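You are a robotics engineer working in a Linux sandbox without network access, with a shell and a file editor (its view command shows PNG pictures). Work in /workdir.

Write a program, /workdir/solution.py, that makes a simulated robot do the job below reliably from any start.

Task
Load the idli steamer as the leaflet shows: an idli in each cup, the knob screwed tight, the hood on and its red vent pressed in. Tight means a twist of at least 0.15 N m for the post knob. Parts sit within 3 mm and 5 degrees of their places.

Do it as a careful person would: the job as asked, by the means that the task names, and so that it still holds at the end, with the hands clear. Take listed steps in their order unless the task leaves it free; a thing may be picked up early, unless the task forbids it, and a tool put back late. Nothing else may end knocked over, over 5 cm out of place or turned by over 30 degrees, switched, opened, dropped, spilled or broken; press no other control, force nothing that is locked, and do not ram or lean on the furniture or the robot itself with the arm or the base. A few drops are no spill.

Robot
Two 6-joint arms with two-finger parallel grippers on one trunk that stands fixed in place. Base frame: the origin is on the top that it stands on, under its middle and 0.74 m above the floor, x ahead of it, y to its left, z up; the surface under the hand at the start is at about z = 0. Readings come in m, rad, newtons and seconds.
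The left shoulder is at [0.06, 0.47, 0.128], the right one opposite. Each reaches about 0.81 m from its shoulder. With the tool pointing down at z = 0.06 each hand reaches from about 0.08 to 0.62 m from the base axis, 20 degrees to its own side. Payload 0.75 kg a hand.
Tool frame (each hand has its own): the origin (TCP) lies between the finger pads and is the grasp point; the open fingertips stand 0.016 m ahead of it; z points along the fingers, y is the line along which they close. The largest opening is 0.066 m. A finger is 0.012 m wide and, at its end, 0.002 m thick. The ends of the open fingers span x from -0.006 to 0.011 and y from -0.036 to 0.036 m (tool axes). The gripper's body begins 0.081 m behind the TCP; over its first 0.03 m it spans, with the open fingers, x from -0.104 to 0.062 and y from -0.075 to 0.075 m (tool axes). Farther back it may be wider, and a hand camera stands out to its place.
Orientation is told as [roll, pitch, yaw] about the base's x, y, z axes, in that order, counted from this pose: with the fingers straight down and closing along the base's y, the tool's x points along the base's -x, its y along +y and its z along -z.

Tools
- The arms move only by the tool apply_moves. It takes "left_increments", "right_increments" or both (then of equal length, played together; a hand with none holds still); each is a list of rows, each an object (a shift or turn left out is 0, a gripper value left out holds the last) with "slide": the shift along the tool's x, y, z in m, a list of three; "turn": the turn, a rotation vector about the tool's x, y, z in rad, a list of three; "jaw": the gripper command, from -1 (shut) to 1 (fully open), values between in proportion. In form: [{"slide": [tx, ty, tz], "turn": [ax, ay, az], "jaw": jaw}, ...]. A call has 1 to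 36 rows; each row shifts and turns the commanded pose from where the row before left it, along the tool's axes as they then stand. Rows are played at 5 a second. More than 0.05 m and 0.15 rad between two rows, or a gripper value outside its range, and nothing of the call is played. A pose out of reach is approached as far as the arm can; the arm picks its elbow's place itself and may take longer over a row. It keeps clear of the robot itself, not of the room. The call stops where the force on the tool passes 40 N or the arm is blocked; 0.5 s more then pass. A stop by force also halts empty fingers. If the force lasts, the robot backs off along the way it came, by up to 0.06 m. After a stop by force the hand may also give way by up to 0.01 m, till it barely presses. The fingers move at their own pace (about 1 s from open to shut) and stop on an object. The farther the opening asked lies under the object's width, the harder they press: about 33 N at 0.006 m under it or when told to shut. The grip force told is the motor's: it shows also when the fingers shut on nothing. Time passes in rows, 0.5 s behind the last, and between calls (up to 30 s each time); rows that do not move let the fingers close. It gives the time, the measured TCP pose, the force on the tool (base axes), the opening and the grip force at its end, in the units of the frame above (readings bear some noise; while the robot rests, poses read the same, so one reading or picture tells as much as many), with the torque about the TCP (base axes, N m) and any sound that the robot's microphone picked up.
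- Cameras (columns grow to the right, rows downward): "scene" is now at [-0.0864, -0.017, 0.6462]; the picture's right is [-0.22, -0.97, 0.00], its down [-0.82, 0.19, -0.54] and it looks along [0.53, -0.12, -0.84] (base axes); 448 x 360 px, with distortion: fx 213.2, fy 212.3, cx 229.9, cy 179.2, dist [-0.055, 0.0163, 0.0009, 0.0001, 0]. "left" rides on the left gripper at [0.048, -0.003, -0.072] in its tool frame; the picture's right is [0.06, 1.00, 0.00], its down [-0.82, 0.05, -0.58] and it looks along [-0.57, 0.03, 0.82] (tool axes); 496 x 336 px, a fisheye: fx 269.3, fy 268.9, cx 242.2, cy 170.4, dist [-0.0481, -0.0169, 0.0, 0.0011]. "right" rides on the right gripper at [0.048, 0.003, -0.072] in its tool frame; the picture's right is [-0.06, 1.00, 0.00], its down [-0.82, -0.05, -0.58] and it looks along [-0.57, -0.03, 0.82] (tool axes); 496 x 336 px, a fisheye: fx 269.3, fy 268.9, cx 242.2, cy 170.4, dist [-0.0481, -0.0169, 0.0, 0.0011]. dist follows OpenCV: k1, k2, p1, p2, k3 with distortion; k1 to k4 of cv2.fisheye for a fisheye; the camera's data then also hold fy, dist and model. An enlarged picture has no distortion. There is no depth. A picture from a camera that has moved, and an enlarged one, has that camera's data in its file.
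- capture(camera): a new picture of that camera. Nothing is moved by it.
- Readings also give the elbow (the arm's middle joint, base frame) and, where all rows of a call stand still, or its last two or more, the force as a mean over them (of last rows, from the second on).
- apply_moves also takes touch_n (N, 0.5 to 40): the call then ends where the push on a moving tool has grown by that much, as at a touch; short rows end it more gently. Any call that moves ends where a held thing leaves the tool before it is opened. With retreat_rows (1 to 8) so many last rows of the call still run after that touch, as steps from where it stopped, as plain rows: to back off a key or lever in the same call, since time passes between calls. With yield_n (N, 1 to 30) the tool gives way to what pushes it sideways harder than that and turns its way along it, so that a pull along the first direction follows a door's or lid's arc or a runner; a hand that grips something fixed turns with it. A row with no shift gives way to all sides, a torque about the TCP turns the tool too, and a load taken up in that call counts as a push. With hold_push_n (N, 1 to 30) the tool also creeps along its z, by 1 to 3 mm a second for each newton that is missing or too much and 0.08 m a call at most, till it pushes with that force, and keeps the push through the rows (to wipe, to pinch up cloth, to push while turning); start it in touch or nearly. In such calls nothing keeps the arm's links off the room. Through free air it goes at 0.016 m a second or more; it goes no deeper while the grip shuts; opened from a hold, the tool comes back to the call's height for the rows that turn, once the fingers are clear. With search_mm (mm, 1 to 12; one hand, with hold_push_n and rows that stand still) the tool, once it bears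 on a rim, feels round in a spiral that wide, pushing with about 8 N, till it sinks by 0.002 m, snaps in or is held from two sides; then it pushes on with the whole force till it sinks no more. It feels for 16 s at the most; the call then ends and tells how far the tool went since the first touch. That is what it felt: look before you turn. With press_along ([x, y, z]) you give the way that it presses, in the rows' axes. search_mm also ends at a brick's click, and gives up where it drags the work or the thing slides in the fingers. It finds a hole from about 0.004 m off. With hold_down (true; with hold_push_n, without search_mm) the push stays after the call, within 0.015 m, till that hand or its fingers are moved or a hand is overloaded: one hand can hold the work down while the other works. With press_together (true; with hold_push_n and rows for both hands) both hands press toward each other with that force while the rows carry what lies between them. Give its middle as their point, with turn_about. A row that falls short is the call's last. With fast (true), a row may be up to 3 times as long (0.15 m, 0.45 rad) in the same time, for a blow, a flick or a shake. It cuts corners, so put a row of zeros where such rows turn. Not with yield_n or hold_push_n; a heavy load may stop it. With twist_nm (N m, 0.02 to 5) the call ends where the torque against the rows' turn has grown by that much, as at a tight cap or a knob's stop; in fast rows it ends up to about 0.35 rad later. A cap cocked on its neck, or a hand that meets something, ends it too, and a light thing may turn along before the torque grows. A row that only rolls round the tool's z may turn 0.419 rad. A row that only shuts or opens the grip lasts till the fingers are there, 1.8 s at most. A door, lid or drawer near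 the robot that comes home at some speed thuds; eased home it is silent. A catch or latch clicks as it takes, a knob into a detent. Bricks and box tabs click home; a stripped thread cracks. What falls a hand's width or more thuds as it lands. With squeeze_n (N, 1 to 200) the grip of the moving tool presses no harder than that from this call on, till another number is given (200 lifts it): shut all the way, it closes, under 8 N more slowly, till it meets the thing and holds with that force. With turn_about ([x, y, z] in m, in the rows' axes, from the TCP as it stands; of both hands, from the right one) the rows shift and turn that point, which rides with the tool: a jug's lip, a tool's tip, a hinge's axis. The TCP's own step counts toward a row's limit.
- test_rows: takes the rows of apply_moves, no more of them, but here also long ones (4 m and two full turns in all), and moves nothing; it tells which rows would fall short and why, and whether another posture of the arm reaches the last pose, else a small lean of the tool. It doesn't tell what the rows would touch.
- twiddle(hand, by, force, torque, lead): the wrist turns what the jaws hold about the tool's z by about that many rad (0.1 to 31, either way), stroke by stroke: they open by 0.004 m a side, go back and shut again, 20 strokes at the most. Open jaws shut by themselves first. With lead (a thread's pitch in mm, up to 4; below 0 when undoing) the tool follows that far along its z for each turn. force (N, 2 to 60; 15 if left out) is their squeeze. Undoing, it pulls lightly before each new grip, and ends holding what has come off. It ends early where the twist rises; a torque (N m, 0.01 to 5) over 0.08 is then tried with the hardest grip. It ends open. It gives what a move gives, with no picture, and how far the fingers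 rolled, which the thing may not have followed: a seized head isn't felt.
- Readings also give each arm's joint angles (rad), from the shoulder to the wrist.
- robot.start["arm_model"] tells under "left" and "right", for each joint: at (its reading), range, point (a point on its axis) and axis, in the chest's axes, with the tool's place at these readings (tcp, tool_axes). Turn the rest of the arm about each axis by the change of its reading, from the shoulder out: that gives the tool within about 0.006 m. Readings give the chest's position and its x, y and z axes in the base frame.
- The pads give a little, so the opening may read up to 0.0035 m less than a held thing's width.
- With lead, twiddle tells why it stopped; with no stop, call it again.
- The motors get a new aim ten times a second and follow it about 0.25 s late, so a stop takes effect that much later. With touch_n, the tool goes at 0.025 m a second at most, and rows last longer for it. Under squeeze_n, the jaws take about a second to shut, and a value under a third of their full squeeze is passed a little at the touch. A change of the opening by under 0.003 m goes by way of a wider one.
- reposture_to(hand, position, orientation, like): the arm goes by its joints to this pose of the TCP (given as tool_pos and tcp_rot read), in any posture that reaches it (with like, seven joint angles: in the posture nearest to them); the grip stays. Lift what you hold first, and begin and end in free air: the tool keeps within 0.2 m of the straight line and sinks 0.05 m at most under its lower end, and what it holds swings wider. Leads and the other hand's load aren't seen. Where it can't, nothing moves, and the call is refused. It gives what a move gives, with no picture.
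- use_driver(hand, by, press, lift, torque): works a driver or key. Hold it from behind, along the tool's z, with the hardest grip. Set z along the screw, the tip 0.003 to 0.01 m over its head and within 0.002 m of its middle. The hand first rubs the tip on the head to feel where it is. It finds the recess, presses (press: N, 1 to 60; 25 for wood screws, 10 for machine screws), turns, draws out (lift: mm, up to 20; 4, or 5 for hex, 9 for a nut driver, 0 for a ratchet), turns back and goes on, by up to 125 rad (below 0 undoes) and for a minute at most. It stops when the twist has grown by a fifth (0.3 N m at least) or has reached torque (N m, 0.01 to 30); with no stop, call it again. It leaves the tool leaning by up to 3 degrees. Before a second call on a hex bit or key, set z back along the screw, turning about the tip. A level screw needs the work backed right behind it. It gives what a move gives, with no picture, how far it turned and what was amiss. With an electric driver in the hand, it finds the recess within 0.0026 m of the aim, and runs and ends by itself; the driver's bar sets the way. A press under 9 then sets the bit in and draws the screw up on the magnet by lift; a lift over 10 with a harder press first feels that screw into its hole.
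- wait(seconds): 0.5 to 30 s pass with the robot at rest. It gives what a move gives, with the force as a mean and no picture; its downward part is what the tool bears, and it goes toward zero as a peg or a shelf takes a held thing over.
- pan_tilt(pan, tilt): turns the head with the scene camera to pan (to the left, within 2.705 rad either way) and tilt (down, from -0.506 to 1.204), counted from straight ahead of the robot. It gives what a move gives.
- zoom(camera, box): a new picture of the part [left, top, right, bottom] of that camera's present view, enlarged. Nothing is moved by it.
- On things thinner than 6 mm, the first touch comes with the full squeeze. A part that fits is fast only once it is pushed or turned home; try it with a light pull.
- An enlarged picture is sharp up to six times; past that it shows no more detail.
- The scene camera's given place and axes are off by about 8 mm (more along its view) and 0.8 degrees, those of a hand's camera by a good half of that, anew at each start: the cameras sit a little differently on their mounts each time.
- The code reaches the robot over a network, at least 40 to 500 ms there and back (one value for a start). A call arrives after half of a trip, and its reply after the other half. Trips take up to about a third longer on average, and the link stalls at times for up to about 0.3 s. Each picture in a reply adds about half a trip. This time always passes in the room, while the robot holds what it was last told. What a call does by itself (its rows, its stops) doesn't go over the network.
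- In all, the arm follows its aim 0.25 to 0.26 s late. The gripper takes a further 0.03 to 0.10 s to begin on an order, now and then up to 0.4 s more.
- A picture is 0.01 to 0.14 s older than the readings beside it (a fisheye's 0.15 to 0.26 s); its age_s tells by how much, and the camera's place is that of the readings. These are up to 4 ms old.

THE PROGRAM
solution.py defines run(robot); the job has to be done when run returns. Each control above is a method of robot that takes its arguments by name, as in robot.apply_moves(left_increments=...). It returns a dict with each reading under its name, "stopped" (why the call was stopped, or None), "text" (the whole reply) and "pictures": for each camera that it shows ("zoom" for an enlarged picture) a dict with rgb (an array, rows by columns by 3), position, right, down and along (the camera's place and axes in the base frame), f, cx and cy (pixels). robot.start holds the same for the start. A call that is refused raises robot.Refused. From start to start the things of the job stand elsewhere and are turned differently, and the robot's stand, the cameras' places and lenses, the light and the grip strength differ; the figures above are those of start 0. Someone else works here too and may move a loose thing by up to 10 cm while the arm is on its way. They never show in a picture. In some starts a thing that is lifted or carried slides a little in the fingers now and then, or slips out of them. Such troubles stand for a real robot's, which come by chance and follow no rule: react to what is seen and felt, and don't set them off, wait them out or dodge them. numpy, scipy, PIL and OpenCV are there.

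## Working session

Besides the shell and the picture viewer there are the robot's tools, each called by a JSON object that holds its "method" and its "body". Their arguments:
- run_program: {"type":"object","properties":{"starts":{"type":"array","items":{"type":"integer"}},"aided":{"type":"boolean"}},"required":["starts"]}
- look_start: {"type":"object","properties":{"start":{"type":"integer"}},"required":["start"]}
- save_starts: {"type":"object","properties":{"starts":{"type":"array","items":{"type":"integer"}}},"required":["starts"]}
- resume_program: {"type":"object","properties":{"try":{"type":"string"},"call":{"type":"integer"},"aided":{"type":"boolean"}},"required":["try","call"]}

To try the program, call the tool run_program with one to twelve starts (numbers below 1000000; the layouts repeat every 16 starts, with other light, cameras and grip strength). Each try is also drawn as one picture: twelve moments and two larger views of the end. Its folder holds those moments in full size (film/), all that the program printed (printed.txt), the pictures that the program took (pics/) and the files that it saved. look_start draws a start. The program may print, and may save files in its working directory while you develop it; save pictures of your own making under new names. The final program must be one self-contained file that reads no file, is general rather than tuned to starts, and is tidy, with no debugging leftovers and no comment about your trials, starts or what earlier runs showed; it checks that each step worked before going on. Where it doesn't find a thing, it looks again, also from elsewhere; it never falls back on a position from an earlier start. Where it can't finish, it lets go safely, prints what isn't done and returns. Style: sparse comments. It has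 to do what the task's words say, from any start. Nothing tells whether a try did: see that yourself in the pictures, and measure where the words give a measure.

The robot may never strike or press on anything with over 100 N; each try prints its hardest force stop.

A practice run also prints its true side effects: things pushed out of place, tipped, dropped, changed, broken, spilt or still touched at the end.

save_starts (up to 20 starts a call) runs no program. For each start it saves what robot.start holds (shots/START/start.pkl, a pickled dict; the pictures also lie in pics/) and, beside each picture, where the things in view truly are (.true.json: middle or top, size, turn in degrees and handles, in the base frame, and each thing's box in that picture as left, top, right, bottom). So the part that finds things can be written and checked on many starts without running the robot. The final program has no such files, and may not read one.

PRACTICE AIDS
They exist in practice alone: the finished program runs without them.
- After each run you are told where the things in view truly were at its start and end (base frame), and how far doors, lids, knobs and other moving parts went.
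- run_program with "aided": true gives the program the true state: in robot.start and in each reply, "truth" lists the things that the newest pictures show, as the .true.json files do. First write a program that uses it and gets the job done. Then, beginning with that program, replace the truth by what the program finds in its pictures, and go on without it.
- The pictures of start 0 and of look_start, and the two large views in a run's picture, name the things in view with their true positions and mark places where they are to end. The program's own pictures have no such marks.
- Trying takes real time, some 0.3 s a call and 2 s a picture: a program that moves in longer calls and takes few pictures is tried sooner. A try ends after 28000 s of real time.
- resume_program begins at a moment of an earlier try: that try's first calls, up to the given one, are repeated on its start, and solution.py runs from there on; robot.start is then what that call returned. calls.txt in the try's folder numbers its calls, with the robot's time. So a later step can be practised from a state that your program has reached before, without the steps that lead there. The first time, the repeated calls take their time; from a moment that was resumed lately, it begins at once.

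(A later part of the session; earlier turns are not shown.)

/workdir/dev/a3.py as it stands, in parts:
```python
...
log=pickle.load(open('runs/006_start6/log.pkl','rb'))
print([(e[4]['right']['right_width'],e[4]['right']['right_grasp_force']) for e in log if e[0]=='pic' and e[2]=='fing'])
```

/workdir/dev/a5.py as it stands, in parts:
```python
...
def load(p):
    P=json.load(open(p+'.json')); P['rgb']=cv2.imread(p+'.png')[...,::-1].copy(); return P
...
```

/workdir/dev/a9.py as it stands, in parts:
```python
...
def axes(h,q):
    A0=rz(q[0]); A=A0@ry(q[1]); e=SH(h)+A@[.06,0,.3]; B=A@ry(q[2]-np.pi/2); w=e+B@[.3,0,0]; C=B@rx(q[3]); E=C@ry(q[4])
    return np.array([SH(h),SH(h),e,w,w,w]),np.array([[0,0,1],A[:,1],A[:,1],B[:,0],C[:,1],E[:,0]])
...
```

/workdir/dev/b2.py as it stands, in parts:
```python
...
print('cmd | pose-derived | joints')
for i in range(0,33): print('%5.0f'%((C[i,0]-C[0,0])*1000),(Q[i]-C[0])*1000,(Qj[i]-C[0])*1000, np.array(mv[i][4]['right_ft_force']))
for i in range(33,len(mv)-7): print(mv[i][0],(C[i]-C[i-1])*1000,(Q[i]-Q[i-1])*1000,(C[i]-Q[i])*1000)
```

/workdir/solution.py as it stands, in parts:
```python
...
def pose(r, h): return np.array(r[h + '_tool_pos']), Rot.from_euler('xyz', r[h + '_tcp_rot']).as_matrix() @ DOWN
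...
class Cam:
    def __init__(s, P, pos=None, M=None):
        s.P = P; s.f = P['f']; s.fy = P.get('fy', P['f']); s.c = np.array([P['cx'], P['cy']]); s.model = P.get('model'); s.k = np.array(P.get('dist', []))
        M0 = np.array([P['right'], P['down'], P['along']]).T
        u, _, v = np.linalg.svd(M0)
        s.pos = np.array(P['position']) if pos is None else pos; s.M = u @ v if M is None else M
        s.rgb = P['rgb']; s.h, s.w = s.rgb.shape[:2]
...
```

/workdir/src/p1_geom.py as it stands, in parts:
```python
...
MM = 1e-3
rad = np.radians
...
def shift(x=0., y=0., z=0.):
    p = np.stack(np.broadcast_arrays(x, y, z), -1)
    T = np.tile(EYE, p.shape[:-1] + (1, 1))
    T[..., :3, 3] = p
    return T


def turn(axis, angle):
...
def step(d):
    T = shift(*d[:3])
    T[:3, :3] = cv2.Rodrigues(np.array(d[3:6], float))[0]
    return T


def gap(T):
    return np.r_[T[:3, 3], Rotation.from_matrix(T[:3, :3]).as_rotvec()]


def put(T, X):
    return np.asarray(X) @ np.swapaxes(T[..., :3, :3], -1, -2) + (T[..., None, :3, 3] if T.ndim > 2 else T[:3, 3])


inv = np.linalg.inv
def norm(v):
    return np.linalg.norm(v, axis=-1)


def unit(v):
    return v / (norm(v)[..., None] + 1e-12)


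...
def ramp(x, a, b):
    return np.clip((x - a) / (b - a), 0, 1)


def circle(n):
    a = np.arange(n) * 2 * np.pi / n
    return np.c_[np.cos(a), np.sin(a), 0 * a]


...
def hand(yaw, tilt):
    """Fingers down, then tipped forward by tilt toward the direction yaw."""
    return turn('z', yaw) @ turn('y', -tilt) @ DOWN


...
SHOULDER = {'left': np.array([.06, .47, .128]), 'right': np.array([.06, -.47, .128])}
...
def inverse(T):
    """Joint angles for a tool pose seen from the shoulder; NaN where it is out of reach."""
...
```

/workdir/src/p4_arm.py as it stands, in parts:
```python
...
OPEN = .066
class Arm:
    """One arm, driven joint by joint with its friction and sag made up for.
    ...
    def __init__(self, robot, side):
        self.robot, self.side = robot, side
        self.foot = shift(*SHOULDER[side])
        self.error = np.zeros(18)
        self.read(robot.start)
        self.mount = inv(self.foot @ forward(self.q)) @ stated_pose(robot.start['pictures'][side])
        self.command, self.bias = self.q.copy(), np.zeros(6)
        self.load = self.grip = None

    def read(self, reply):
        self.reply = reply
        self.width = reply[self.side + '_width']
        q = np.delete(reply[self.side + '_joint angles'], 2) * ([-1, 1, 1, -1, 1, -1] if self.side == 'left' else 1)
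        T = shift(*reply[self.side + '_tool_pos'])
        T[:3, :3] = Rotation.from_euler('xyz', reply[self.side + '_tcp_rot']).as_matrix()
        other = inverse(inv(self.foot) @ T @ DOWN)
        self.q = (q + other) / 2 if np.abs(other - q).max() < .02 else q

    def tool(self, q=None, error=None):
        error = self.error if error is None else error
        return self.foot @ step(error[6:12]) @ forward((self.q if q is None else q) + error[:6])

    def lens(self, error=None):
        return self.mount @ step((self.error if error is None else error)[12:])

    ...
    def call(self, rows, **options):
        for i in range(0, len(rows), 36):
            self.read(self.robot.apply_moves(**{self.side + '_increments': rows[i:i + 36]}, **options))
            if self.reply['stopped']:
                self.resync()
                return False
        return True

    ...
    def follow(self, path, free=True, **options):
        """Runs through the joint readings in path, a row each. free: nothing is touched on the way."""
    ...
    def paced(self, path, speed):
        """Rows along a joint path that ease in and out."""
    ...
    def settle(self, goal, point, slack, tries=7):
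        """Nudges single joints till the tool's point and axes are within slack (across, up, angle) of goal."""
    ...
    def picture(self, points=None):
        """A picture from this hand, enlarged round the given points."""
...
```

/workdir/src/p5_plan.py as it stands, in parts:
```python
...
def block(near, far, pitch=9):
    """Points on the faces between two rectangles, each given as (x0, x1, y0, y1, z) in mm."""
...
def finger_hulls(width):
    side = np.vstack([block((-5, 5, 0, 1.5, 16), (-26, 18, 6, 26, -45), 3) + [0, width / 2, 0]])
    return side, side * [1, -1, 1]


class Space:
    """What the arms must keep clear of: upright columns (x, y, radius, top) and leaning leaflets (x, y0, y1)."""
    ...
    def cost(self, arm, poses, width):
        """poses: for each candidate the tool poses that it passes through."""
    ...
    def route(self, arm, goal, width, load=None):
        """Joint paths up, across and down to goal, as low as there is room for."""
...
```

```bash
cd /workdir && cat > src/p2_shapes.py <<'EOF'

# ------------------------------------------------------- shapes of the parts

class Shape:
    """Sharp edges, conical faces and solid tests of a part; sizes are given in mm."""

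    def __init__(self, colour):
        self.colour, self.edges, self.cones, self.solids = colour, np.zeros((0, 4, 3)), [], []

    def add(self, X, tangent, normal1, normal2):
        self.edges = np.concatenate([self.edges, np.stack(np.broadcast_arrays(X * MM, tangent, normal1, normal2), 1)])

    def line(self, a, b, normal1, normal2, n):
        a, b, normal1, normal2 = np.array([a, b, normal1, normal2], float)
        self.add(a + np.linspace(.1, .9, n)[:, None] * (b - a), unit(b - a), unit(normal1), unit(normal2))

    def lathe(self, profile, edges, cones=(), at=(0, 0, 0), keep=None, solid=True):
        P, at = np.array(profile, float), np.array(at, float)
        N = unit(np.roll(P, -1, 0) - P)[:, ::-1] * [1, -1]
        for i in edges:
            e = circle(int(np.clip(P[i, 0] * 3, 48, 144)))
            X = at + e * P[i, 0] + [0, 0, P[i, 1]]
            k = keep(X) if keep else slice(None)
            self.add(X[k], np.cross([0, 0, 1], e[k]), *[e[k] * n[0] + [0, 0, n[1]] for n in (N[i - 1], N[i])])
        self.cones += [(P[i] * MM, P[i + 1] * MM, N[i]) for i in cones]
        if solid:
            grid = np.zeros((P.max(0)[::-1] * 4 + 4).astype(int), np.uint8)
            cv2.fillPoly(grid, [np.round(P * 4 + [0, 1]).astype(np.int32)], 1)
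            self.solids.append(lambda X: grid[np.clip(X[..., 2] * 4 + 1.5, 0, len(grid) - 1).astype(int), np.minimum(
                np.hypot(X[..., 0], X[..., 1]) * 4 + .5, grid.shape[1] - 1).astype(int)] > 0)
        return self

    def hides(self, X, eye):
        depth = np.r_[np.arange(2.5, 12, 1.2), np.arange(12, 170, 2.)]
        Y = X[:, None] / MM + unit(eye - X)[:, None] * depth[:, None]
        hit = np.zeros(Y.shape[:2], bool)
        for solid in self.solids:
            hit |= solid(Y)
        return (hit & (depth * MM < norm(eye - X)[:, None])).any(1)

    def outline(self, eye):
        """Edge points seen from eye: place, tangent, outward direction and whether on the silhouette."""
        X, tangent, normal1, normal2 = self.edges.transpose(1, 0, 2)
        facing = np.array([(n * unit(eye - X)).sum(1) for n in (normal1, normal2)])
        k = facing.max(0) > .03
        found = [(X[k], tangent[k], unit(normal1 + normal2)[k], facing.min(0)[k] < .03)]
        for a, b, n in self.cones:
            cos = (a[0] - n[1] * (eye[2] - a[1]) / n[0]) / (np.hypot(*eye[:2]) + 1e-9)
            count = int(np.clip(norm(b - a) / 1.2e-3, 3, 16))
            for side in (-1, 1) if abs(cos) < 1 else ():
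                B = turn('z', np.arctan2(eye[1], eye[0]) + side * np.arccos(cos))[:3, [0, 2]].T
                found.append(((a + np.linspace(.12, .88, count)[:, None] * (b - a)) @ B, np.tile(unit(b - a) @ B, (count, 1)),
                              np.tile(n @ B, (count, 1)), np.ones(count, bool)))
        X, tangent, out, rim = map(np.concatenate, zip(*found))
        k = ~self.hides(X + out * 6e-4, eye)
        return X[k], tangent[k], out[k], rim[k]


COLLAR, HUB, STUD_TOP, LEDGE = 19, 42, 156.7, 20.8
CUPS = -42.9 * circle(3)
CUP_FLOOR = 2.6
IDLI = [(0, 0), (12, 0), (25.6, 6.8), (26.5, 14.3), (14, 22.4), (0, 22.4)]


def dish_shape():
    s = Shape('green').lathe([(0, 0), (82.8, 0), (89, 30), (86, 30), (85, LEDGE), (80.6, LEDGE), (79.5, 4), (13, 4),
                              (13, COLLAR), (0, COLLAR)], [1, 2, 5, 6, 7, 8], [1, 7])
    s.lathe([(0, 144.5), (4.15, 144.5), (4.15, STUD_TOP - 1.2), (2.95, STUD_TOP), (0, STUD_TOP)], [2, 3], [1, 2])
    corners = np.vstack([put(turn('z', k * 2 * np.pi / 3), [[7.75, -1.41, 0], [7.75, 1.41, 0]]) for k in range(3)])
    foot, neck, top = corners + [0, 0, COLLAR], corners + [0, 0, 133], corners * .56 + [0, 0, 144.5]
    side, taper = (unit(np.cross(np.roll(a, -1, 0) - a, b - a)) for a, b in ((foot, neck), (neck, top)))
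    for k in range(6):
        s.line(foot[k], neck[k], side[k - 1], side[k], 24)
        s.line(neck[k], top[k], taper[k - 1], taper[k], 6)
        if k % 2:
            s.line(neck[k], neck[(k + 1) % 6], side[k], taper[k], 6)
    s.solids.append(lambda X: (X[..., 2] > 0) & (X[..., 2] < 144.5) & (
        X @ side.T < (side * corners).sum(1) * np.interp(X[..., 2:], [133, 144.5], [1, .56])).all(-1))
    return s


def mould_shape():
    s, hub, plate, cup, floor, z = Shape('orange'), 14.36, 63.9, 30.85, 14.8, 10.4

    def from_cup(X):
        return np.min([np.hypot(X[..., 0] - c[0], X[..., 1] - c[1]) for c in CUPS], 0)

    s.lathe([(0, 0), (hub, 0), (hub, z), (hub, HUB), (0, HUB)], [3], [2])
    s.lathe([(plate, z - 2), (plate, z), (hub, z), (hub, HUB)], [1, 2], keep=lambda X: from_cup(X) > cup + 1, solid=False)
    bowl = [(0, 0), (floor, 0), (cup, z - 1.5), (cup, z), (cup - 1, z), (floor, CUP_FLOOR), (0, CUP_FLOOR)]
    for c in CUPS:
        s.lathe(bowl, [3], at=c, keep=lambda X: norm(X[:, :2]) > plate + 1, solid=False)
        s.lathe(bowl, [5], at=c, solid=False)
    hole = 11 * circle(3)
    for k in range(3):
        s.line(hole[k - 1] + [0, 0, HUB], hole[k] + [0, 0, HUB], [0, 0, 1], -hole[k - 1] - hole[k], 14)
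    s.solids.append(lambda X: ((norm(X[..., :2]) < plate) | (from_cup(X) < cup))
                    & (np.abs(X[..., 2] + 1.5 - np.interp(from_cup(X), [floor, cup], [CUP_FLOOR, z])) < 1.4))
    return s


def fingers_shape(width):
    s, eye = Shape('dark'), np.array([48, 0, -72])
    a, b, c = np.array([[5, .08, 16], [-5, .1, 16.13], [5, 1.51, 16]]) + [0, width / MM / 2, 0]
    for p, q, out, n in ((a, b, [0, -1, 0], 12), (b, b + [-8.3, 2.5, -24], [0, -1, 0], 14),
                         (c, c + [5.2, 9.6, -24], [1, 0, 0], 14), (a, c, [1, 0, 1], 3)):
        for mirror in np.array([[1, 1, 1], [1, -1, 1]]):
            view = unit(eye - p * mirror)
            across = unit(np.cross(view, (q - p) * mirror))
            across *= np.sign(across @ (out * mirror))
            s.line(p * mirror, q * mirror, across + view, across - view, n)
    return s


class Kind:
    """rings (radius, height) outline the part for a search and columns (x, y, radius, top) for clearance.

    It is gripped where it is width wide, at that height, depth ahead of the TCP.
    """

    def __init__(self, name, shape, rings, blur, columns, width=0, height=0, depth=0):
        self.name, self.shape = name, shape
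        self.rings, self.blur, self.columns = np.array(rings) * MM, blur * MM, np.array(columns) * MM
        self.width, self.depth, self.middle = width * MM, depth * MM, np.array([0, 0, height * MM])
        self.hull = np.vstack([circle(24) * r + [0, 0, z] for r, z in self.rings])


DISH = Kind('dish', dish_shape(), [(82.8, 0), (89, 30)], 5, [(0, 0, 89, 27), (0, 0, 7.5, 140), (0, 0, 4.2, STUD_TOP)], height=30)
MOULD = Kind('mould', mould_shape(), [(68, 10)], 8, [(0, 0, 64, 7), (0, 0, 14.4, HUB)] + [(x, y, 31, 7) for x, y, _ in CUPS], 28.7, 31, 6)
CAKE = Kind('idli', Shape('white').lathe(IDLI, [1, 2, 3, 4], [1, 2, 3]), IDLI[1:-1], 2.5, [(0, 0, 26.5, 15), (0, 0, 18, 22)], 53, 14.3, 12)
KNOB = Kind('knob', Shape('green').lathe([(0, 0), (14, 0), (14, 19.6), (11.5, 22.1), (0, 22.1)], [1, 2, 3], [1, 2]),
            [(14, 0), (14, 19.6), (11.5, 22.1)], 2.5, [(0, 0, 14, 22)], 28, 12, 10)
VENT = Kind('vent', Shape('red').lathe([(0, 0), (4.75, 0), (5.75, 1.5), (5.75, 9.7), (13, 9.7), (13, 21.7), (11, 23.7), (0, 23.7)],
                                       [1, 4, 5, 6], [2, 4, 5]), [(13, 9.7), (13, 21.7), (11, 23.7)], 2.5, [(0, 0, 13, 24)], 26, 17, 12)
HOOD = Kind('hood', Shape('green').lathe([(6.35, 159), (14.5, 159), (14.5, 176), (6.35, 176)], [1, 2, 3], [1]),
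            [(14.5, 159), (14.5, 176)], 2.5, [(0, 0, 84, 137), (0, 0, 73, 149), (0, 0, 62, 157), (0, 0, 14.5, 176)], 29, 169.5, 9)
GLASS = Shape('clear').lathe([(0, 0), (84.5, 0), (82, 135), (61, 158), (0, 158)], [1, 2, 3], [1, 2])

EOF
cat > src/p3_vision.py <<'EOF'

# ------------------------------------------------------------------ vision

def stated_pose(picture):
    T = shift(*picture['position'])
    u, _, v = np.linalg.svd(np.c_[picture['right'], picture['down'], picture['along']])
    T[:3, :3] = u @ v
    return T


class Cam:
    def __init__(self, picture, pose):
        self.pose, self.model, self.k = pose, picture.get('model'), picture.get('dist')
        self.f = np.array([picture['f'], picture.get('fy', picture['f'])])
        self.centre = np.array([picture['cx'], picture['cy']])
        self.rgb = cv2.GaussianBlur(picture['rgb'].astype(np.float32), (0, 0), .7)
        self.size = np.array(self.rgb.shape[1::-1])
        self.blind = np.ones(self.rgb.shape[:2], np.uint8)
        self.blind[3:-3, 3:-3] = 0
        if self.model == 'fisheye':
            self.blind[norm(np.indices(self.size).T - self.centre) > 235] = 1

    def project(self, X):
        C = (np.asarray(X) - self.pose[:3, 3]) @ self.pose[:3, :3]
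        if self.model == 'fisheye':
            r = norm(C[..., :2]) + 1e-12
            t = np.minimum(np.arctan2(r, C[..., 2]), 1.45)
            xy = C[..., :2] * (t * np.polyval([*self.k[::-1], 1], t * t) / r)[..., None]
        else:
            xy = C[..., :2] / np.maximum(C[..., 2:], .02 * norm(C)[..., None])
            if self.model == 'radial':
                k1, k2, p1, p2, k3 = self.k
                r2 = (xy ** 2).sum(-1, keepdims=True)
                xy = xy * (np.polyval([k3, k2, k1, 1], r2) + 2 * (xy * [p2, p1]).sum(-1, keepdims=True)) + r2 * [p2, p1]
        return xy * self.f + self.centre

    def read(self, uv):
        """Colours at the pixels uv, and whether each can be trusted."""
        flat = uv.reshape(-1, 2).astype(np.float32)
        grid = np.resize(flat, (len(flat) // 512 + 1, 512, 2))
        rgb = cv2.remap(self.rgb, grid, None, cv2.INTER_LINEAR, borderMode=cv2.BORDER_REPLICATE)
        x, y = np.moveaxis(np.clip(uv + .5, 0, self.size - 1).astype(int), -1, 0)
        return rgb.reshape(-1, 3)[:len(flat)].reshape(uv.shape[:-1] + (3,)), self.blind[y, x] == 0

    def cover(self, X, rim=.0012):
        """Marks the outline of the points X as not to be used."""
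        hull = cv2.convexHull(self.project(X).round().astype(np.int32))
        cv2.fillPoly(self.blind, [hull], 1)
        cv2.polylines(self.blind, [hull], True, 1, int(2 * rim * self.f[0] / norm(X.mean(0) - self.pose[:3, 3])) + 3)

    def box(self, X):
        """The part of the picture to enlarge for the points X; None if that is most of it."""
        uv = np.clip(self.project(X), 0, self.size)
        middle, half = (uv.min(0) + uv.max(0)) / 2, max(np.ptp(uv, axis=0).max() / 2, 45)
        if half > 150:
            return None
        middle = np.clip(middle, half, self.size - half)
        return [int(v) for v in np.r_[middle - half, middle + half]]


def tint(rgb, colour):
    """How well each pixel fits a named colour, from 0 to 1."""
    a, b = np.moveaxis(np.diff(np.log(rgb + 4), axis=-1), -1, 0)
    if colour == 'green':
        return ramp(a, .03, .2) * ramp(b, -.03, -.18)
    if colour == 'orange':
        return ramp(a + b, -.55, -.85) * ramp(a, -.2, -.33) * ramp(b, -.12, -.28)
    if colour == 'red':
        return ramp(a, -.35, -.55) * ramp(b - .5 * a, -.1, .1)
    if colour == 'white':
        return ramp(a, -.2, -.13) * ramp(a, .14, .08) * ramp(rgb.max(-1), 35, 60)
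    if colour == 'dark':
        return ramp(rgb.max(-1), 95, 60)
    return np.ones_like(a)


def likeness(cam, kind, places, blur):
    """How much the picture looks as if the part stood upright at each of the places."""
    view = unit(places + kind.middle - cam.pose[:3, 3])
    across = unit(np.cross(view, [0, 1e-6, 1]))
    ring = circle(28)
    out = ring[:, :1] * across[:, None] + ring[:, 1:2] * np.cross(view, across)[:, None]
    radius, height = kind.rings[(norm(out[..., :2])[..., None] * kind.rings[:, 0] + out[..., 2:] * kind.rings[:, 1]).argmax(-1)].transpose(2, 0, 1)
    rim = places[:, None] + np.dstack([unit(out[..., :2]) * radius[..., None], height])
    (inner, seen), (outer, also) = (cam.read(cam.project(rim + out * side * blur)) for side in (-1, 1))
    seen &= also
    own = tint(inner, kind.shape.colour)
    if kind is CAKE:
        core = cam.read(cam.project((rim + rim.mean(1, keepdims=True)) / 2))[0]
        score = tint(core, 'white') * (.5 + .5 * own) * ramp(norm(np.log((inner + 20) / (outer + 20))), .02, .16)
        score *= ramp(np.median(core.mean(-1), 1) / np.median(outer.mean(-1), 1), .6, .85)[:, None]
    else:
        score = own - tint(outer, kind.shape.colour)
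    return (score * seen).sum(1) / np.maximum(seen.sum(1), 14)


def grid(middle, half, pitch):
    x, y = np.meshgrid(*[np.arange(-h, h + 1e-9, pitch) for h in np.broadcast_to(half, 2)])
    return np.c_[x.ravel(), y.ravel(), np.zeros(x.size)] + middle


def seek(cam, kind, middle, half, count=1, allowed=None):
    """The best few (score, place) for the part within half of middle, at middle's height."""
    places = grid(middle, half, 1.3 * kind.blur)
    rgb, seen = cam.read(cam.project(places[:, None] + .5 * kind.hull[-24::6] + .5 * kind.hull[-24:].mean(0)))
    places = places[((tint(rgb, kind.shape.colour) * seen).sum(1) > .5 * np.maximum(seen.sum(1), 1))]
    if allowed is not None:
        places = places[allowed(places)]
    found = []
    score = likeness(cam, kind, places, 1.3 * kind.blur) if len(places) else np.zeros(0)
    while len(found) < count and (score > .2).any():
        near = grid(places[score.argmax()], kind.blur, kind.blur / 3)
        fine = likeness(cam, kind, near, kind.blur) + likeness(cam, kind, near, kind.blur / 2)
        found.append((fine.max() / 2, near[fine.argmax()]))
        score[norm(places - found[-1][1]) < 1.5 * kind.rings[:, 0].max()] = 0
    return sorted(found, key=lambda f: -f[0])


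def mould_pose(cam, place):
    """The mould at place, turned so that its cups lie under the three lobes in the picture."""
    ring = circle(72)
    rgb, seen = cam.read(cam.project(place + np.multiply.outer([.066, .069, .072], ring) + [0, 0, .0104]))
    share = tint(rgb, 'orange')
    share = ((share - share[seen].mean()) * seen).sum(0) if seen.any() else np.zeros(72)
    return shift(*place) @ turn('z', np.angle(-share @ (ring[:, 0] + 1j * ring[:, 1]) ** 3) / 3)


def measure(cam, shape, T, reach, others):
    """Seeks each edge of the shape along its normal in the picture, up to reach pixels away."""
    eye = cam.pose[:3, 3]
    X, tangent, out, rim = shape.outline(put(inv(T), eye))
    uv = cam.project(put(T, X))
    k = cam.read(uv)[1] & (rim | (reach < 5 and shape.colour != 'white'))
    for other, U in others:
        k[k] = ~other.hides(put(inv(U) @ T, X[k]), put(inv(U), eye))
    X, tangent, out, rim, uv = X[k], tangent[k], out[k], rim[k], uv[k]
    along = unit(cam.project(put(T, X + tangent * 1e-4)) - uv)
    normal = along[:, ::-1] * [1, -1]
    normal *= np.where(((cam.project(put(T, X + out * 1e-4)) - uv) * normal).sum(1) < 0, -1, 1)[:, None]
    s = np.arange(-reach - 3, reach + 4)
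    rgb, seen = cam.read(uv[:, None, None] + s[:, None, None] * normal[:, None, None] + np.c_[[-1.2, 0, 1.2]] * along[:, None, None])
    rgb, own = rgb.mean(2), tint(rgb.mean(2), shape.colour)
    slope = norm(rgb[:, 2:] - rgb[:, :-2])
    before, peak, after = slope[:, 1:-3], slope[:, 2:-2], slope[:, 3:-1]
    contrast = peak / (rgb[:, 3:-3].mean(2) + 30)
    inner, outer = own[:, :-6], own[:, 6:]
    apart = 1.05 - outer if reach >= 5 and shape.colour != 'white' else 1.3 - .3 * outer
    score = (np.sqrt(contrast) * (peak >= before) * (peak > after) * (contrast > .012) * seen[:, 3:-3, 1]
             * inner * np.where(rim[:, None], apart, outer) * np.exp(-.8 * (s[3:-3] / reach) ** 2))
    best = np.arange(len(X)), score.argmax(1)
    offset = s[3:-3][best[1]] + .5 * (before - after)[best] / np.minimum((before - 2 * peak + after)[best], -1e-6)
    weight = np.minimum(1, contrast[best] / .08) * (score[best] > .04)
    return cam, X, normal, uv + normal * np.where(weight > 0, offset, 9)[:, None], weight, rim


class Fit:
    """The pose T at which the shape's edges lie on those in the pictures.

    prior: how far it may be from the first guess, along and about its own axes. share: the part of its
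    silhouette that was found. information: how firmly the pictures fix the pose.
    """

    def __init__(self, cams, shape, T, reaches, prior, others=()):
        guess, stiff = T, np.diag(1 / np.square(prior))
        for reach in reaches:
            self.marks = [measure(cam, shape, T, reach, others) for cam in cams]
            weight = np.concatenate([m[4] for m in self.marks]) * .25 / max(1, reach / 3) ** 2
            for scale in reach / np.array([2, 3, 4, 4]):
                r = self.misfit(T)
                J = np.array([(self.misfit(T @ step(d * 1e-5)) - r) / 1e-5 for d in np.eye(6)]).T
                w = weight / (1 + (r / scale) ** 2) ** 2
                self.information = 4 * J.T @ (J * w[:, None])
                T = T @ step(-np.linalg.solve(self.information + stiff, 4 * J.T @ (w * r) + stiff @ gap(inv(guess) @ T)))
        rim = np.concatenate([m[5] for m in self.marks])
        self.T, self.count = T, rim.sum()
        self.share = (np.abs(self.misfit(T))[rim] < 1.2).sum() / max(self.count, 12)

    def misfit(self, T):
        return np.concatenate([((cam.project(put(T, X)) - goal) * normal).sum(1) for cam, X, normal, goal, _, _ in self.marks])

EOF
sed -i '/cam.limit(wide)/d' src/p4_arm.py
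python3 - <<'EOF'
s=open('/workdir/src/p5_plan.py').read()
s=s.replace("""    side = np.vstack([block((-5, 5, 0, 1.5, 16), (-26, 18, 6, 26, -45), 3) + [0, width / 2, 0]])
""","""    side = block((-5, 5, 0, 1.5, 16), (-30, 21, 7, 30, -56), 6) + [0, width / 2, 0]
""")
open('/workdir/src/p5_plan.py','w').write(s)
EOF
cat > dev/e4.py <<'EOF'
import pickle
NAMES={'steamer dish':DISH,'idli mould':MOULD,'idli':CAKE,'post knob':KNOB,'steam vent':VENT,'steamer hood':HOOD}
def true_things(truth):
    return [(NAMES[t['name']],shift(*t['centre'][:2],max(t['foot_top_z'][0],0))@turn('z',rad(t['yaw']+90))@shift(.0049 if t['name']=='idli mould' else 0),t) for t in truth if t['name'] in NAMES]
def cols(kind,T): return [(*put(T,[x,y,0])[:2],r,T[2,3]+h) for x,y,r,h in kind.columns]
def run(robot):
    log=[]; arms={s:Arm(robot,s) for s in ('left','right')}; A,L=arms['right'],arms['left']
    def pic(arm,tag,points=None):
        box=None if points is None else Cam(robot.start['pictures'][arm.side],arm.tool()@arm.lens()).box(points)
        r=robot.capture(camera=arm.side) if box is None else robot.zoom(camera=arm.side,box=box)
        log.append(dict(side=arm.side,tag=tag,P=list(r['pictures'].values())[0],q=arm.q,width=arm.width,keys=list(r)))
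    def go(arm,T,sp):
        arm.follow(np.vstack([arm.paced(l,.16) for l in sp.route(arm,T,OPEN)]))
    park={s:shift(.3,y,.3)@hand(0,0) for s,y in (('left',.42),('right',-.47))}
    for s in arms: go(arms[s],park[s],Space([(.4,0,.3,.18)],[]))
    robot.pan_tilt(pan=-.25,tilt=1.)
    r=robot.capture(camera='scene'); log.append(dict(tag='scene',P=r['pictures']['scene'],truth=r['truth'],mount={s:arms[s].mount for s in arms}))
    th=true_things(r['truth']); c=Cam(r['pictures']['scene'],stated_pose(r['pictures']['scene']))
    uv=c.project([[x,y,z] for x,z in ((-.08,0),(.62,0),(.6,.19)) for y in (-.64,.36)]); lo,hi=np.clip(uv.min(0),0,c.size),np.clip(uv.max(0),0,c.size); h=(hi-lo)/2
    for i in (0,1):
        for j in (0,1):
            a=lo+h*[i,j]; log.append(dict(tag='tile',P=robot.zoom(camera='scene',box=[int(v) for v in np.r_[a-2,a+h+2]])['pictures']['zoom']))
    xs=max(T[0,3] for k,T,_ in th if k is not HOOD)+.045
    def space(pad,skip=None): return Space([(x,y,r+pad,t+pad) for k,T,_ in th if T is not skip for x,y,r,t in cols(k,T)],[(xs,-.6,.7)])
    dish=[T for k,T,_ in th if k is DISH][0]; M=sorted([T for k,T,_ in th if k is MOULD],key=lambda T:norm(T[:3,3]-SHOULDER['right']))
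    def view(arm,T,yaw,tilt):
        d=T[:3,3]-SHOULDER[arm.side]; H=hand(np.arctan2(d[1],d[0])+rad(yaw),rad(tilt))
        P=shift(*T[:3,3]+[0,0,.025])@H@np.array([shift(-.048+u*np.sin(.28),0,.072-u*np.cos(.28)) for u in np.arange(.2,.42,.02)])
        sp=space(.022); cost=sp.cost(arm,np.stack([P,P],1),OPEN); k=np.flatnonzero(cost<2)
        if not len(k): print('no view',arm.side,yaw,tilt); return
        go(arm,P[k[0]],sp); pic(arm,'cal')
    for T,yaw,tilt in ((M[2],0,20),(M[1],45,0),(M[1],-35,35),(M[0],30,35),(M[0],-40,5)): view(L,T,yaw,tilt)
    go(L,park['left'],space(.02))
    for T,yaw,tilt in ((dish,0,0),(dish,-60,10),(dish,-25,40),(dish,40,30),(M[0],35,10),(M[1],0,35),(M[0],-30,35),(M[0],-90,-10)): view(A,T,yaw,tilt)
    rng=np.random.default_rng(0); stats=[]
    for n,(k,T,t) in enumerate([x for x in th if x[0] in (CAKE,KNOB,VENT)]):
        y,tl=np.meshgrid(rad(np.arange(0,360,15)),rad([rng.choice([-20,0,10,20,30])]))
        P=(T@shift(*k.middle)@hand(y,tl)@shift(0,0,-k.depth-.055)).reshape(-1,4,4)
        sp=space(.014); cost=sp.cost(A,np.stack([P,P],1),OPEN)
        if cost.min()>4: continue
        try: go(A,P[cost.argmin()],sp)
        except Trouble as e: print(e); continue
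        G=P[cost.argmin()]; e0=(G-A.tool())[:3,3]/MM; t0=A.reply['time_s']; ok=A.settle(G,[0,0,.012],[.0007,.0012,.015])
        stats.append((*e0,*(put(G,[0,0,.012])-put(A.tool(),[0,0,.012]))/MM,ok,A.reply['time_s']-t0))
        pic(A,(k.name,t),put(T,k.hull*[1,1,1]+unit(k.hull*[1,1,0])*.025))
    pickle.dump((log,np.array(stats)),open('log.pkl','wb'))
EOF
cat src/p1_geom.py src/p2_shapes.py src/p3_vision.py src/p4_arm.py src/p5_plan.py dev/e4.py > solution.py
cat > dev/fake.py <<'EOF'
"""Kinematic stand-in for the robot, to catch slips in the code before a run."""
import pickle,json,numpy as np
from scipy.spatial.transform import Rotation as Ro
class Fake:
    class Refused(Exception): pass
    def __init__(s,n,S):
        s.S=S; s.start=pickle.load(open(f'/workdir/shots/{n}/start.pkl','rb')); s.t=0
        s.truth=json.load(open(f'/workdir/shots/{n}/pics/000_scene.true.json'))['things']; s.start['truth']=s.truth
        s.T={}; s.w={'left':.066,'right':.066}
        for h in s.w:
            T=S.shift(*s.start[h+'_tool_pos']); T[:3,:3]=Ro.from_euler('xyz',s.start[h+'_tcp_rot']).as_matrix(); s.T[h]=T@S.DOWN
    def reply(s):
        r=dict(stopped=None,text='',time_s=s.t,truth=s.truth)
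        for h,T in s.T.items():
            q=s.S.inverse(s.S.shift(*-s.S.SHOULDER[h])@T)*([-1,1,1,-1,1,-1] if h=='left' else 1)
            r.update({h+'_tool_pos':T[:3,3],h+'_tcp_rot':Ro.from_matrix((T@s.S.DOWN)[:3,:3]).as_euler('xyz'),h+'_joint angles':np.insert(q,2,0),h+'_width':s.w[h],h+'_grasp_force':0,h+'_ft_force':[0,0,0]})
        return r
    def apply_moves(s,**k):
        for h in s.T:
            for row in k.get(h+'_increments',[]):
                d=np.r_[row.get('slide',[0,0,0]),row.get('turn',[0,0,0])]; assert np.linalg.norm(d[:3])<.05 and np.linalg.norm(d[3:])<.15,d
                s.T[h]=s.T[h]@s.S.step(d); s.t+=.2
                if 'jaw' in row: s.w[h]=.033*(row['jaw']+1)
        s.t+=.6; return s.reply()
    def pan_tilt(s,**k): return s.reply()
    def capture(s,camera): return dict(pictures={camera:s.start['pictures'][camera]},truth=s.truth)
    def zoom(s,camera,box): return dict(pictures={'zoom':s.start['pictures'][camera]},truth=s.truth)
EOF
cd tmp && time python3 -c "
import sys; sys.path[:0]=['/workdir','/workdir/dev']
import solution as S, fake
for n in (0,3,6,13):
    f=fake.Fake(n,S); S.run(f); print(n,f.t)
"
```

```text
0 171.5999999999991
no view right -90 -10
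3 181.1999999999986
no view right -90 -10
6 170.7999999999989
13 181.59999999999863
real	0m5.992s
user	0m5.847s
sys	0m0.158s
```

{"method": "run_program", "body": {"starts": [16,18,19,21,25,28], "aided": true}}

```text
start 16: the program crashed; ended at 8 s after 6 calls; force stops 0; side effects: none; picture: runs/008_start16/film.png
truly, at the start (base frame, m): steamer dish middle [0.4, -0.222, 0.079], turned -95.0 degrees; idli mould middle [0.279, -0.04, 0.021], turned -90.0 degrees; idli middle [0.307, -0.391, 0.015], turned -17.0 degrees; idli middle [0.185, -0.346, 0.013], turned -63.0 degrees; idli middle [0.496, -0.427, 0.013], turned 153.0 degrees; idli mould middle [0.3, 0.117, 0.021], turned -55.0 degrees; idli middle [0.119, -0.229, 0.011], turned -82.0 degrees; idli middle [0.34, -0.465, 0.015], turned -90.0 degrees; idli middle [0.41, -0.541, 0.015], turned 166.0 degrees; idli mould middle [0.469, 0.123, 0.021], turned -97.0 degrees; idli middle [0.405, -0.385, 0.015], turned 92.0 degrees; idli middle [0.418, -0.465, 0.015], turned -90.0 degrees; idli middle [0.028, -0.307, 0.011], turned -42.0 degrees; steamer hood middle [0.51, -0.05, 0.088], turned -90.0 degrees; post knob middle [0.249, -0.161, 0.011], turned 43.0 degrees; steam vent middle [0.534, -0.34, 0.012], turned -64.0 degrees
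truly, at the end (base frame, m): steamer dish middle [0.4, -0.222, 0.079], turned -95.0 degrees; idli mould middle [0.279, -0.04, 0.021], turned -90.0 degrees; idli middle [0.307, -0.391, 0.015], turned -17.0 degrees; idli middle [0.185, -0.346, 0.013], turned -63.0 degrees; idli middle [0.496, -0.427, 0.013], turned 153.0 degrees; idli mould middle [0.3, 0.117, 0.021], turned -55.0 degrees; idli middle [0.119, -0.229, 0.011], turned -82.0 degrees; idli middle [0.34, -0.465, 0.015], turned -90.0 degrees; idli middle [0.41, -0.541, 0.015], turned 166.0 degrees; idli mould middle [0.469, 0.123, 0.021], turned -97.0 degrees; idli middle [0.405, -0.385, 0.015], turned 92.0 degrees; idli middle [0.418, -0.465, 0.015], turned -90.0 degrees; idli middle [0.028, -0.307, 0.011], turned -42.0 degrees; steamer hood middle [0.51, -0.05, 0.088], turned -90.0 degrees; post knob middle [0.249, -0.161, 0.011], turned 43.0 degrees; steam vent middle [0.534, -0.34, 0.012], turned -64.0 degrees
Traceback (most recent call last):
  File "solution.py", line 747, in run
    a=lo+h*[i,j]; log.append(dict(tag='tile',P=robot.zoom(camera='scene',box=[int(v) for v in np.r_[a-2,a+h+2]])['pictures']['zoom']))
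                                               ~~~~~~~~~~^^^^^^^^^^^^^^^^^^^^^^^^^^^^^^^^^^^^^^^^^^^^^^^^^^^^^^^
Refused: 362 is not a number from 0 to 360

start 18: the program crashed; ended at 0 s after 0 calls; force stops 0; side effects: none; picture: runs/008_start18/film.png
truly, at the start (base frame, m): steamer dish middle [0.322, -0.121, 0.079], turned -91.0 degrees; idli mould middle [0.229, 0.06, 0.021], turned -90.0 degrees; idli middle [0.185, -0.292, 0.015], turned 106.0 degrees; idli middle [0.467, -0.184, 0.011], turned -126.0 degrees; idli middle [0.301, -0.485, 0.016], turned 91.0 degrees; idli mould middle [0.25, 0.217, 0.021], turned -55.0 degrees; idli middle [0.284, -0.303, 0.015], turned -89.0 degrees; idli middle [0.029, -0.265, 0.011], turned -153.0 degrees; idli middle [0.349, -0.277, 0.015], turned -177.0 degrees; idli mould middle [0.415, 0.227, 0.021], turned -110.0 degrees; idli middle [0.443, -0.446, 0.013], turned -73.0 degrees; idli middle [0.321, -0.383, 0.015], turned 66.0 degrees; idli middle [0.459, -0.361, 0.011], turned -77.0 degrees; steamer hood middle [0.46, 0.05, 0.088], turned -90.0 degrees; post knob middle [0.086, -0.162, 0.011], turned -101.0 degrees; steam vent middle [0.455, -0.098, 0.012], turned -118.0 degrees
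truly, at the end (base frame, m): steamer dish middle [0.322, -0.121, 0.079], turned -91.0 degrees; idli mould middle [0.229, 0.06, 0.021], turned -90.0 degrees; idli middle [0.185, -0.292, 0.015], turned 106.0 degrees; idli middle [0.467, -0.184, 0.011], turned -126.0 degrees; idli middle [0.301, -0.485, 0.016], turned 91.0 degrees; idli mould middle [0.25, 0.217, 0.021], turned -55.0 degrees; idli middle [0.284, -0.303, 0.015], turned -89.0 degrees; idli middle [0.029, -0.265, 0.011], turned -153.0 degrees; idli middle [0.349, -0.277, 0.015], turned -177.0 degrees; idli mould middle [0.415, 0.227, 0.021], turned -110.0 degrees; idli middle [0.443, -0.446, 0.013], turned -73.0 degrees; idli middle [0.321, -0.383, 0.015], turned 66.0 degrees; idli middle [0.459, -0.361, 0.011], turned -77.0 degrees; steamer hood middle [0.46, 0.05, 0.088], turned -90.0 degrees; post knob middle [0.086, -0.162, 0.011], turned -101.0 degrees; steam vent middle [0.455, -0.098, 0.012], turned -118.0 degrees
Traceback (most recent call last):
  File "solution.py", line 740, in run
    for s in arms: go(arms[s],park[s],Space([(.4,0,.3,.18)],[]))
                   ~~^^^^^^^^^^^^^^^^^^^^^^^^^^^^^^^^^^^^^^^^^^^
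  File "solution.py", line 738, in go
    arm.follow(np.vstack([arm.paced(l,.16) for l in sp.route(arm,T,OPEN)]))
                                                    ~~~~~~~~^^^^^^^^^^^^
  File "solution.py", line 702, in route
    raise Trouble('no clear way for the %s arm' % arm.side)
<run_path>.Trouble: no clear way for the left arm

start 19: the program ran to its end; ended at 162 s after 92 calls; force stops 0; side effects: none; picture: runs/008_start19/film.png
truly, at the start (base frame, m): steamer dish middle [0.345, -0.12, 0.079], turned -91.0 degrees; idli mould middle [0.242, 0.058, 0.021], turned -89.0 degrees; idli middle [0.206, -0.35, 0.015], turned -96.0 degrees; idli middle [0.366, -0.449, 0.015], turned 34.0 degrees; idli middle [0.055, -0.177, 0.011], turned 95.0 degrees; idli mould middle [0.25, 0.217, 0.021], turned -55.0 degrees; idli middle [0.085, -0.298, 0.011], turned 143.0 degrees; idli middle [0.29, -0.365, 0.015], turned -90.0 degrees; idli middle [0.227, -0.446, 0.015], turned 25.0 degrees; idli mould middle [0.419, 0.264, 0.021], turned -98.0 degrees; idli middle [-0.009, -0.317, 0.011], turned 121.0 degrees; idli middle [0.368, -0.365, 0.015], turned -90.0 degrees; idli middle [0.466, -0.334, 0.011], turned 35.0 degrees; steamer hood middle [0.46, 0.05, 0.088], turned -90.0 degrees; post knob middle [0.484, -0.147, 0.011], turned -91.0 degrees; steam vent middle [0.092, -0.028, 0.012], turned -61.0 degrees
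truly, at the end (base frame, m): steamer dish middle [0.345, -0.12, 0.079], turned -91.0 degrees; idli mould middle [0.242, 0.058, 0.021], turned -89.0 degrees; idli middle [0.206, -0.35, 0.015], turned -96.0 degrees; idli middle [0.366, -0.449, 0.015], turned 34.0 degrees; idli middle [0.055, -0.177, 0.011], turned 95.0 degrees; idli mould middle [0.25, 0.217, 0.021], turned -55.0 degrees; idli middle [0.085, -0.298, 0.011], turned 143.0 degrees; idli middle [0.29, -0.365, 0.015], turned -90.0 degrees; idli middle [0.286, -0.447, 0.015], turned 32.0 degrees; idli mould middle [0.419, 0.264, 0.021], turned -98.0 degrees; idli middle [-0.009, -0.317, 0.011], turned 121.0 degrees; idli middle [0.368, -0.365, 0.015], turned -90.0 degrees; idli middle [0.466, -0.334, 0.011], turned 35.0 degrees; steamer hood middle [0.46, 0.05, 0.088], turned -90.0 degrees; post knob middle [0.484, -0.147, 0.011], turned -91.0 degrees; steam vent middle [0.092, -0.028, 0.012], turned -61.0 degrees
no view right -90 -10

start 21: the program ran to its end; ended at 156 s after 84 calls; force stops 0; side effects: none; picture: runs/008_start21/film.png
truly, at the start (base frame, m): steamer dish middle [0.375, -0.16, 0.079], turned -90.0 degrees; idli mould middle [0.279, 0.01, 0.021], turned -90.0 degrees; idli middle [0.245, -0.327, 0.015], turned -89.0 degrees; idli middle [0.219, -0.496, 0.016], turned -56.0 degrees; idli middle [0.099, -0.174, 0.011], turned -145.0 degrees; idli mould middle [0.3, 0.167, 0.021], turned -55.0 degrees; idli middle [0.398, -0.335, 0.015], turned -149.0 degrees; idli middle [0.167, -0.294, 0.013], turned -114.0 degrees; idli middle [0.316, -0.453, 0.015], turned -84.0 degrees; idli mould middle [0.467, 0.193, 0.021], turned -97.0 degrees; idli middle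 [0.509, -0.406, 0.011], turned 97.0 degrees; idli middle [0.408, -0.472, 0.015], turned -101.0 degrees; idli middle [0.511, -0.536, 0.011], turned -57.0 degrees; steamer hood middle [0.51, 0.0, 0.088], turned -90.0 degrees; post knob middle [0.23, -0.152, 0.011], turned -37.0 degrees; steam vent middle [0.522, -0.194, 0.012], turned -12.0 degrees
truly, at the end (base frame, m): steamer dish middle [0.375, -0.16, 0.079], turned -90.0 degrees; idli mould middle [0.279, 0.01, 0.021], turned -90.0 degrees; idli middle [0.245, -0.327, 0.015], turned -89.0 degrees; idli middle [0.219, -0.496, 0.016], turned -56.0 degrees; idli middle [0.099, -0.174, 0.011], turned -145.0 degrees; idli mould middle [0.3, 0.167, 0.021], turned -55.0 degrees; idli middle [0.398, -0.335, 0.015], turned -149.0 degrees; idli middle [0.167, -0.294, 0.013], turned -114.0 degrees; idli middle [0.316, -0.453, 0.015], turned -84.0 degrees; idli mould middle [0.467, 0.193, 0.021], turned -97.0 degrees; idli middle [0.509, -0.406, 0.011], turned 97.0 degrees; idli middle [0.408, -0.472, 0.015], turned -101.0 degrees; idli middle [0.511, -0.536, 0.011], turned -57.0 degrees; steamer hood middle [0.51, 0.0, 0.088], turned -90.0 degrees; post knob middle [0.195, -0.062, 0.011], turned -36.0 degrees; steam vent middle [0.522, -0.194, 0.012], turned -12.0 degrees

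start 25: the program crashed; ended at 5 s after 6 calls; force stops 0; side effects: none; picture: runs/008_start25/film.png
truly, at the start (base frame, m): steamer dish middle [0.325, -0.11, 0.079], turned -90.0 degrees; idli mould middle [0.229, 0.06, 0.021], turned -90.0 degrees; idli middle [0.394, -0.265, 0.016], turned -46.0 degrees; idli middle [0.29, -0.25, 0.015], turned -24.0 degrees; idli middle [0.199, -0.436, 0.015], turned 62.0 degrees; idli mould middle [0.25, 0.217, 0.021], turned -55.0 degrees; idli middle [0.092, -0.306, 0.011], turned 13.0 degrees; idli middle [0.289, -0.348, 0.015], turned -91.0 degrees; idli middle [0.107, -0.152, 0.011], turned 106.0 degrees; idli mould middle [0.415, 0.227, 0.021], turned -110.0 degrees; idli middle [0.317, -0.416, 0.015], turned -85.0 degrees; idli middle [0.367, -0.349, 0.015], turned -91.0 degrees; idli middle [0.472, -0.43, 0.011], turned 48.0 degrees; steamer hood middle [0.46, 0.05, 0.088], turned -90.0 degrees; post knob middle [0.076, 0.025, 0.011], turned -163.0 degrees; steam vent middle [0.465, -0.225, 0.012], turned -29.0 degrees
truly, at the end (base frame, m): steamer dish middle [0.325, -0.11, 0.079], turned -90.0 degrees; idli mould middle [0.229, 0.06, 0.021], turned -90.0 degrees; idli middle [0.394, -0.265, 0.016], turned -46.0 degrees; idli middle [0.29, -0.25, 0.015], turned -24.0 degrees; idli middle [0.199, -0.436, 0.015], turned 62.0 degrees; idli mould middle [0.25, 0.217, 0.021], turned -55.0 degrees; idli middle [0.092, -0.306, 0.011], turned 13.0 degrees; idli middle [0.289, -0.348, 0.015], turned -91.0 degrees; idli middle [0.107, -0.152, 0.011], turned 106.0 degrees; idli mould middle [0.415, 0.227, 0.021], turned -110.0 degrees; idli middle [0.317, -0.416, 0.015], turned -85.0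 degrees; idli middle [0.367, -0.349, 0.015], turned -91.0 degrees; idli middle [0.472, -0.43, 0.011], turned 48.0 degrees; steamer hood middle [0.46, 0.05, 0.088], turned -90.0 degrees; post knob middle [0.076, 0.025, 0.011], turned -163.0 degrees; steam vent middle [0.465, -0.225, 0.012], turned -29.0 degrees
Traceback (most recent call last):
  File "solution.py", line 747, in run
    a=lo+h*[i,j]; log.append(dict(tag='tile',P=robot.zoom(camera='scene',box=[int(v) for v in np.r_[a-2,a+h+2]])['pictures']['zoom']))
                                               ~~~~~~~~~~^^^^^^^^^^^^^^^^^^^^^^^^^^^^^^^^^^^^^^^^^^^^^^^^^^^^^^^
Refused: 362 is not a number from 0 to 360

start 28: the program crashed; ended at 5 s after 6 calls; force stops 0; side effects: none; picture: runs/008_start28/film.png
truly, at the start (base frame, m): steamer dish middle [0.311, -0.123, 0.079], turned -90.0 degrees; idli mould middle [0.209, 0.056, 0.021], turned -92.0 degrees; idli middle [0.033, -0.13, 0.011], turned -167.0 degrees; idli middle [0.206, -0.379, 0.015], turned -92.0 degrees; idli middle [0.243, -0.458, 0.015], turned -92.0 degrees; idli mould middle [0.25, 0.217, 0.021], turned -55.0 degrees; idli middle [0.149, -0.078, 0.011], turned 120.0 degrees; idli middle [0.215, -0.282, 0.015], turned 107.0 degrees; idli middle [0.437, -0.45, 0.013], turned 128.0 degrees; idli mould middle [0.415, 0.227, 0.021], turned -110.0 degrees; idli middle [0.305, -0.278, 0.016], turned -75.0 degrees; idli middle [0.454, -0.2, 0.011], turned 153.0 degrees; idli middle [0.333, -0.455, 0.015], turned -55.0 degrees; steamer hood middle [0.46, 0.05, 0.088], turned -90.0 degrees; post knob middle [0.084, -0.23, 0.011], turned 159.0 degrees; steam vent middle [0.083, -0.314, 0.012], turned 2.0 degrees
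truly, at the end (base frame, m): steamer dish middle [0.311, -0.123, 0.079], turned -90.0 degrees; idli mould middle [0.209, 0.056, 0.021], turned -92.0 degrees; idli middle [0.033, -0.13, 0.011], turned -167.0 degrees; idli middle [0.206, -0.379, 0.015], turned -92.0 degrees; idli middle [0.243, -0.458, 0.015], turned -92.0 degrees; idli mould middle [0.25, 0.217, 0.021], turned -55.0 degrees; idli middle [0.149, -0.078, 0.011], turned 120.0 degrees; idli middle [0.215, -0.282, 0.015], turned 107.0 degrees; idli middle [0.437, -0.45, 0.013], turned 128.0 degrees; idli mould middle [0.415, 0.227, 0.021], turned -110.0 degrees; idli middle [0.305, -0.278, 0.016], turned -75.0 degrees; idli middle [0.454, -0.2, 0.011], turned 153.0 degrees; idli middle [0.333, -0.455, 0.015], turned -55.0 degrees; steamer hood middle [0.46, 0.05, 0.088], turned -90.0 degrees; post knob middle [0.084, -0.23, 0.011], turned 159.0 degrees; steam vent middle [0.083, -0.314, 0.012], turned 2.0 degrees
Traceback (most recent call last):
  File "solution.py", line 747, in run
    a=lo+h*[i,j]; log.append(dict(tag='tile',P=robot.zoom(camera='scene',box=[int(v) for v in np.r_[a-2,a+h+2]])['pictures']['zoom']))
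                                               ~~~~~~~~~~^^^^^^^^^^^^^^^^^^^^^^^^^^^^^^^^^^^^^^^^^^^^^^^^^^^^^^^
Refused: 362 is not a number from 0 to 360
```

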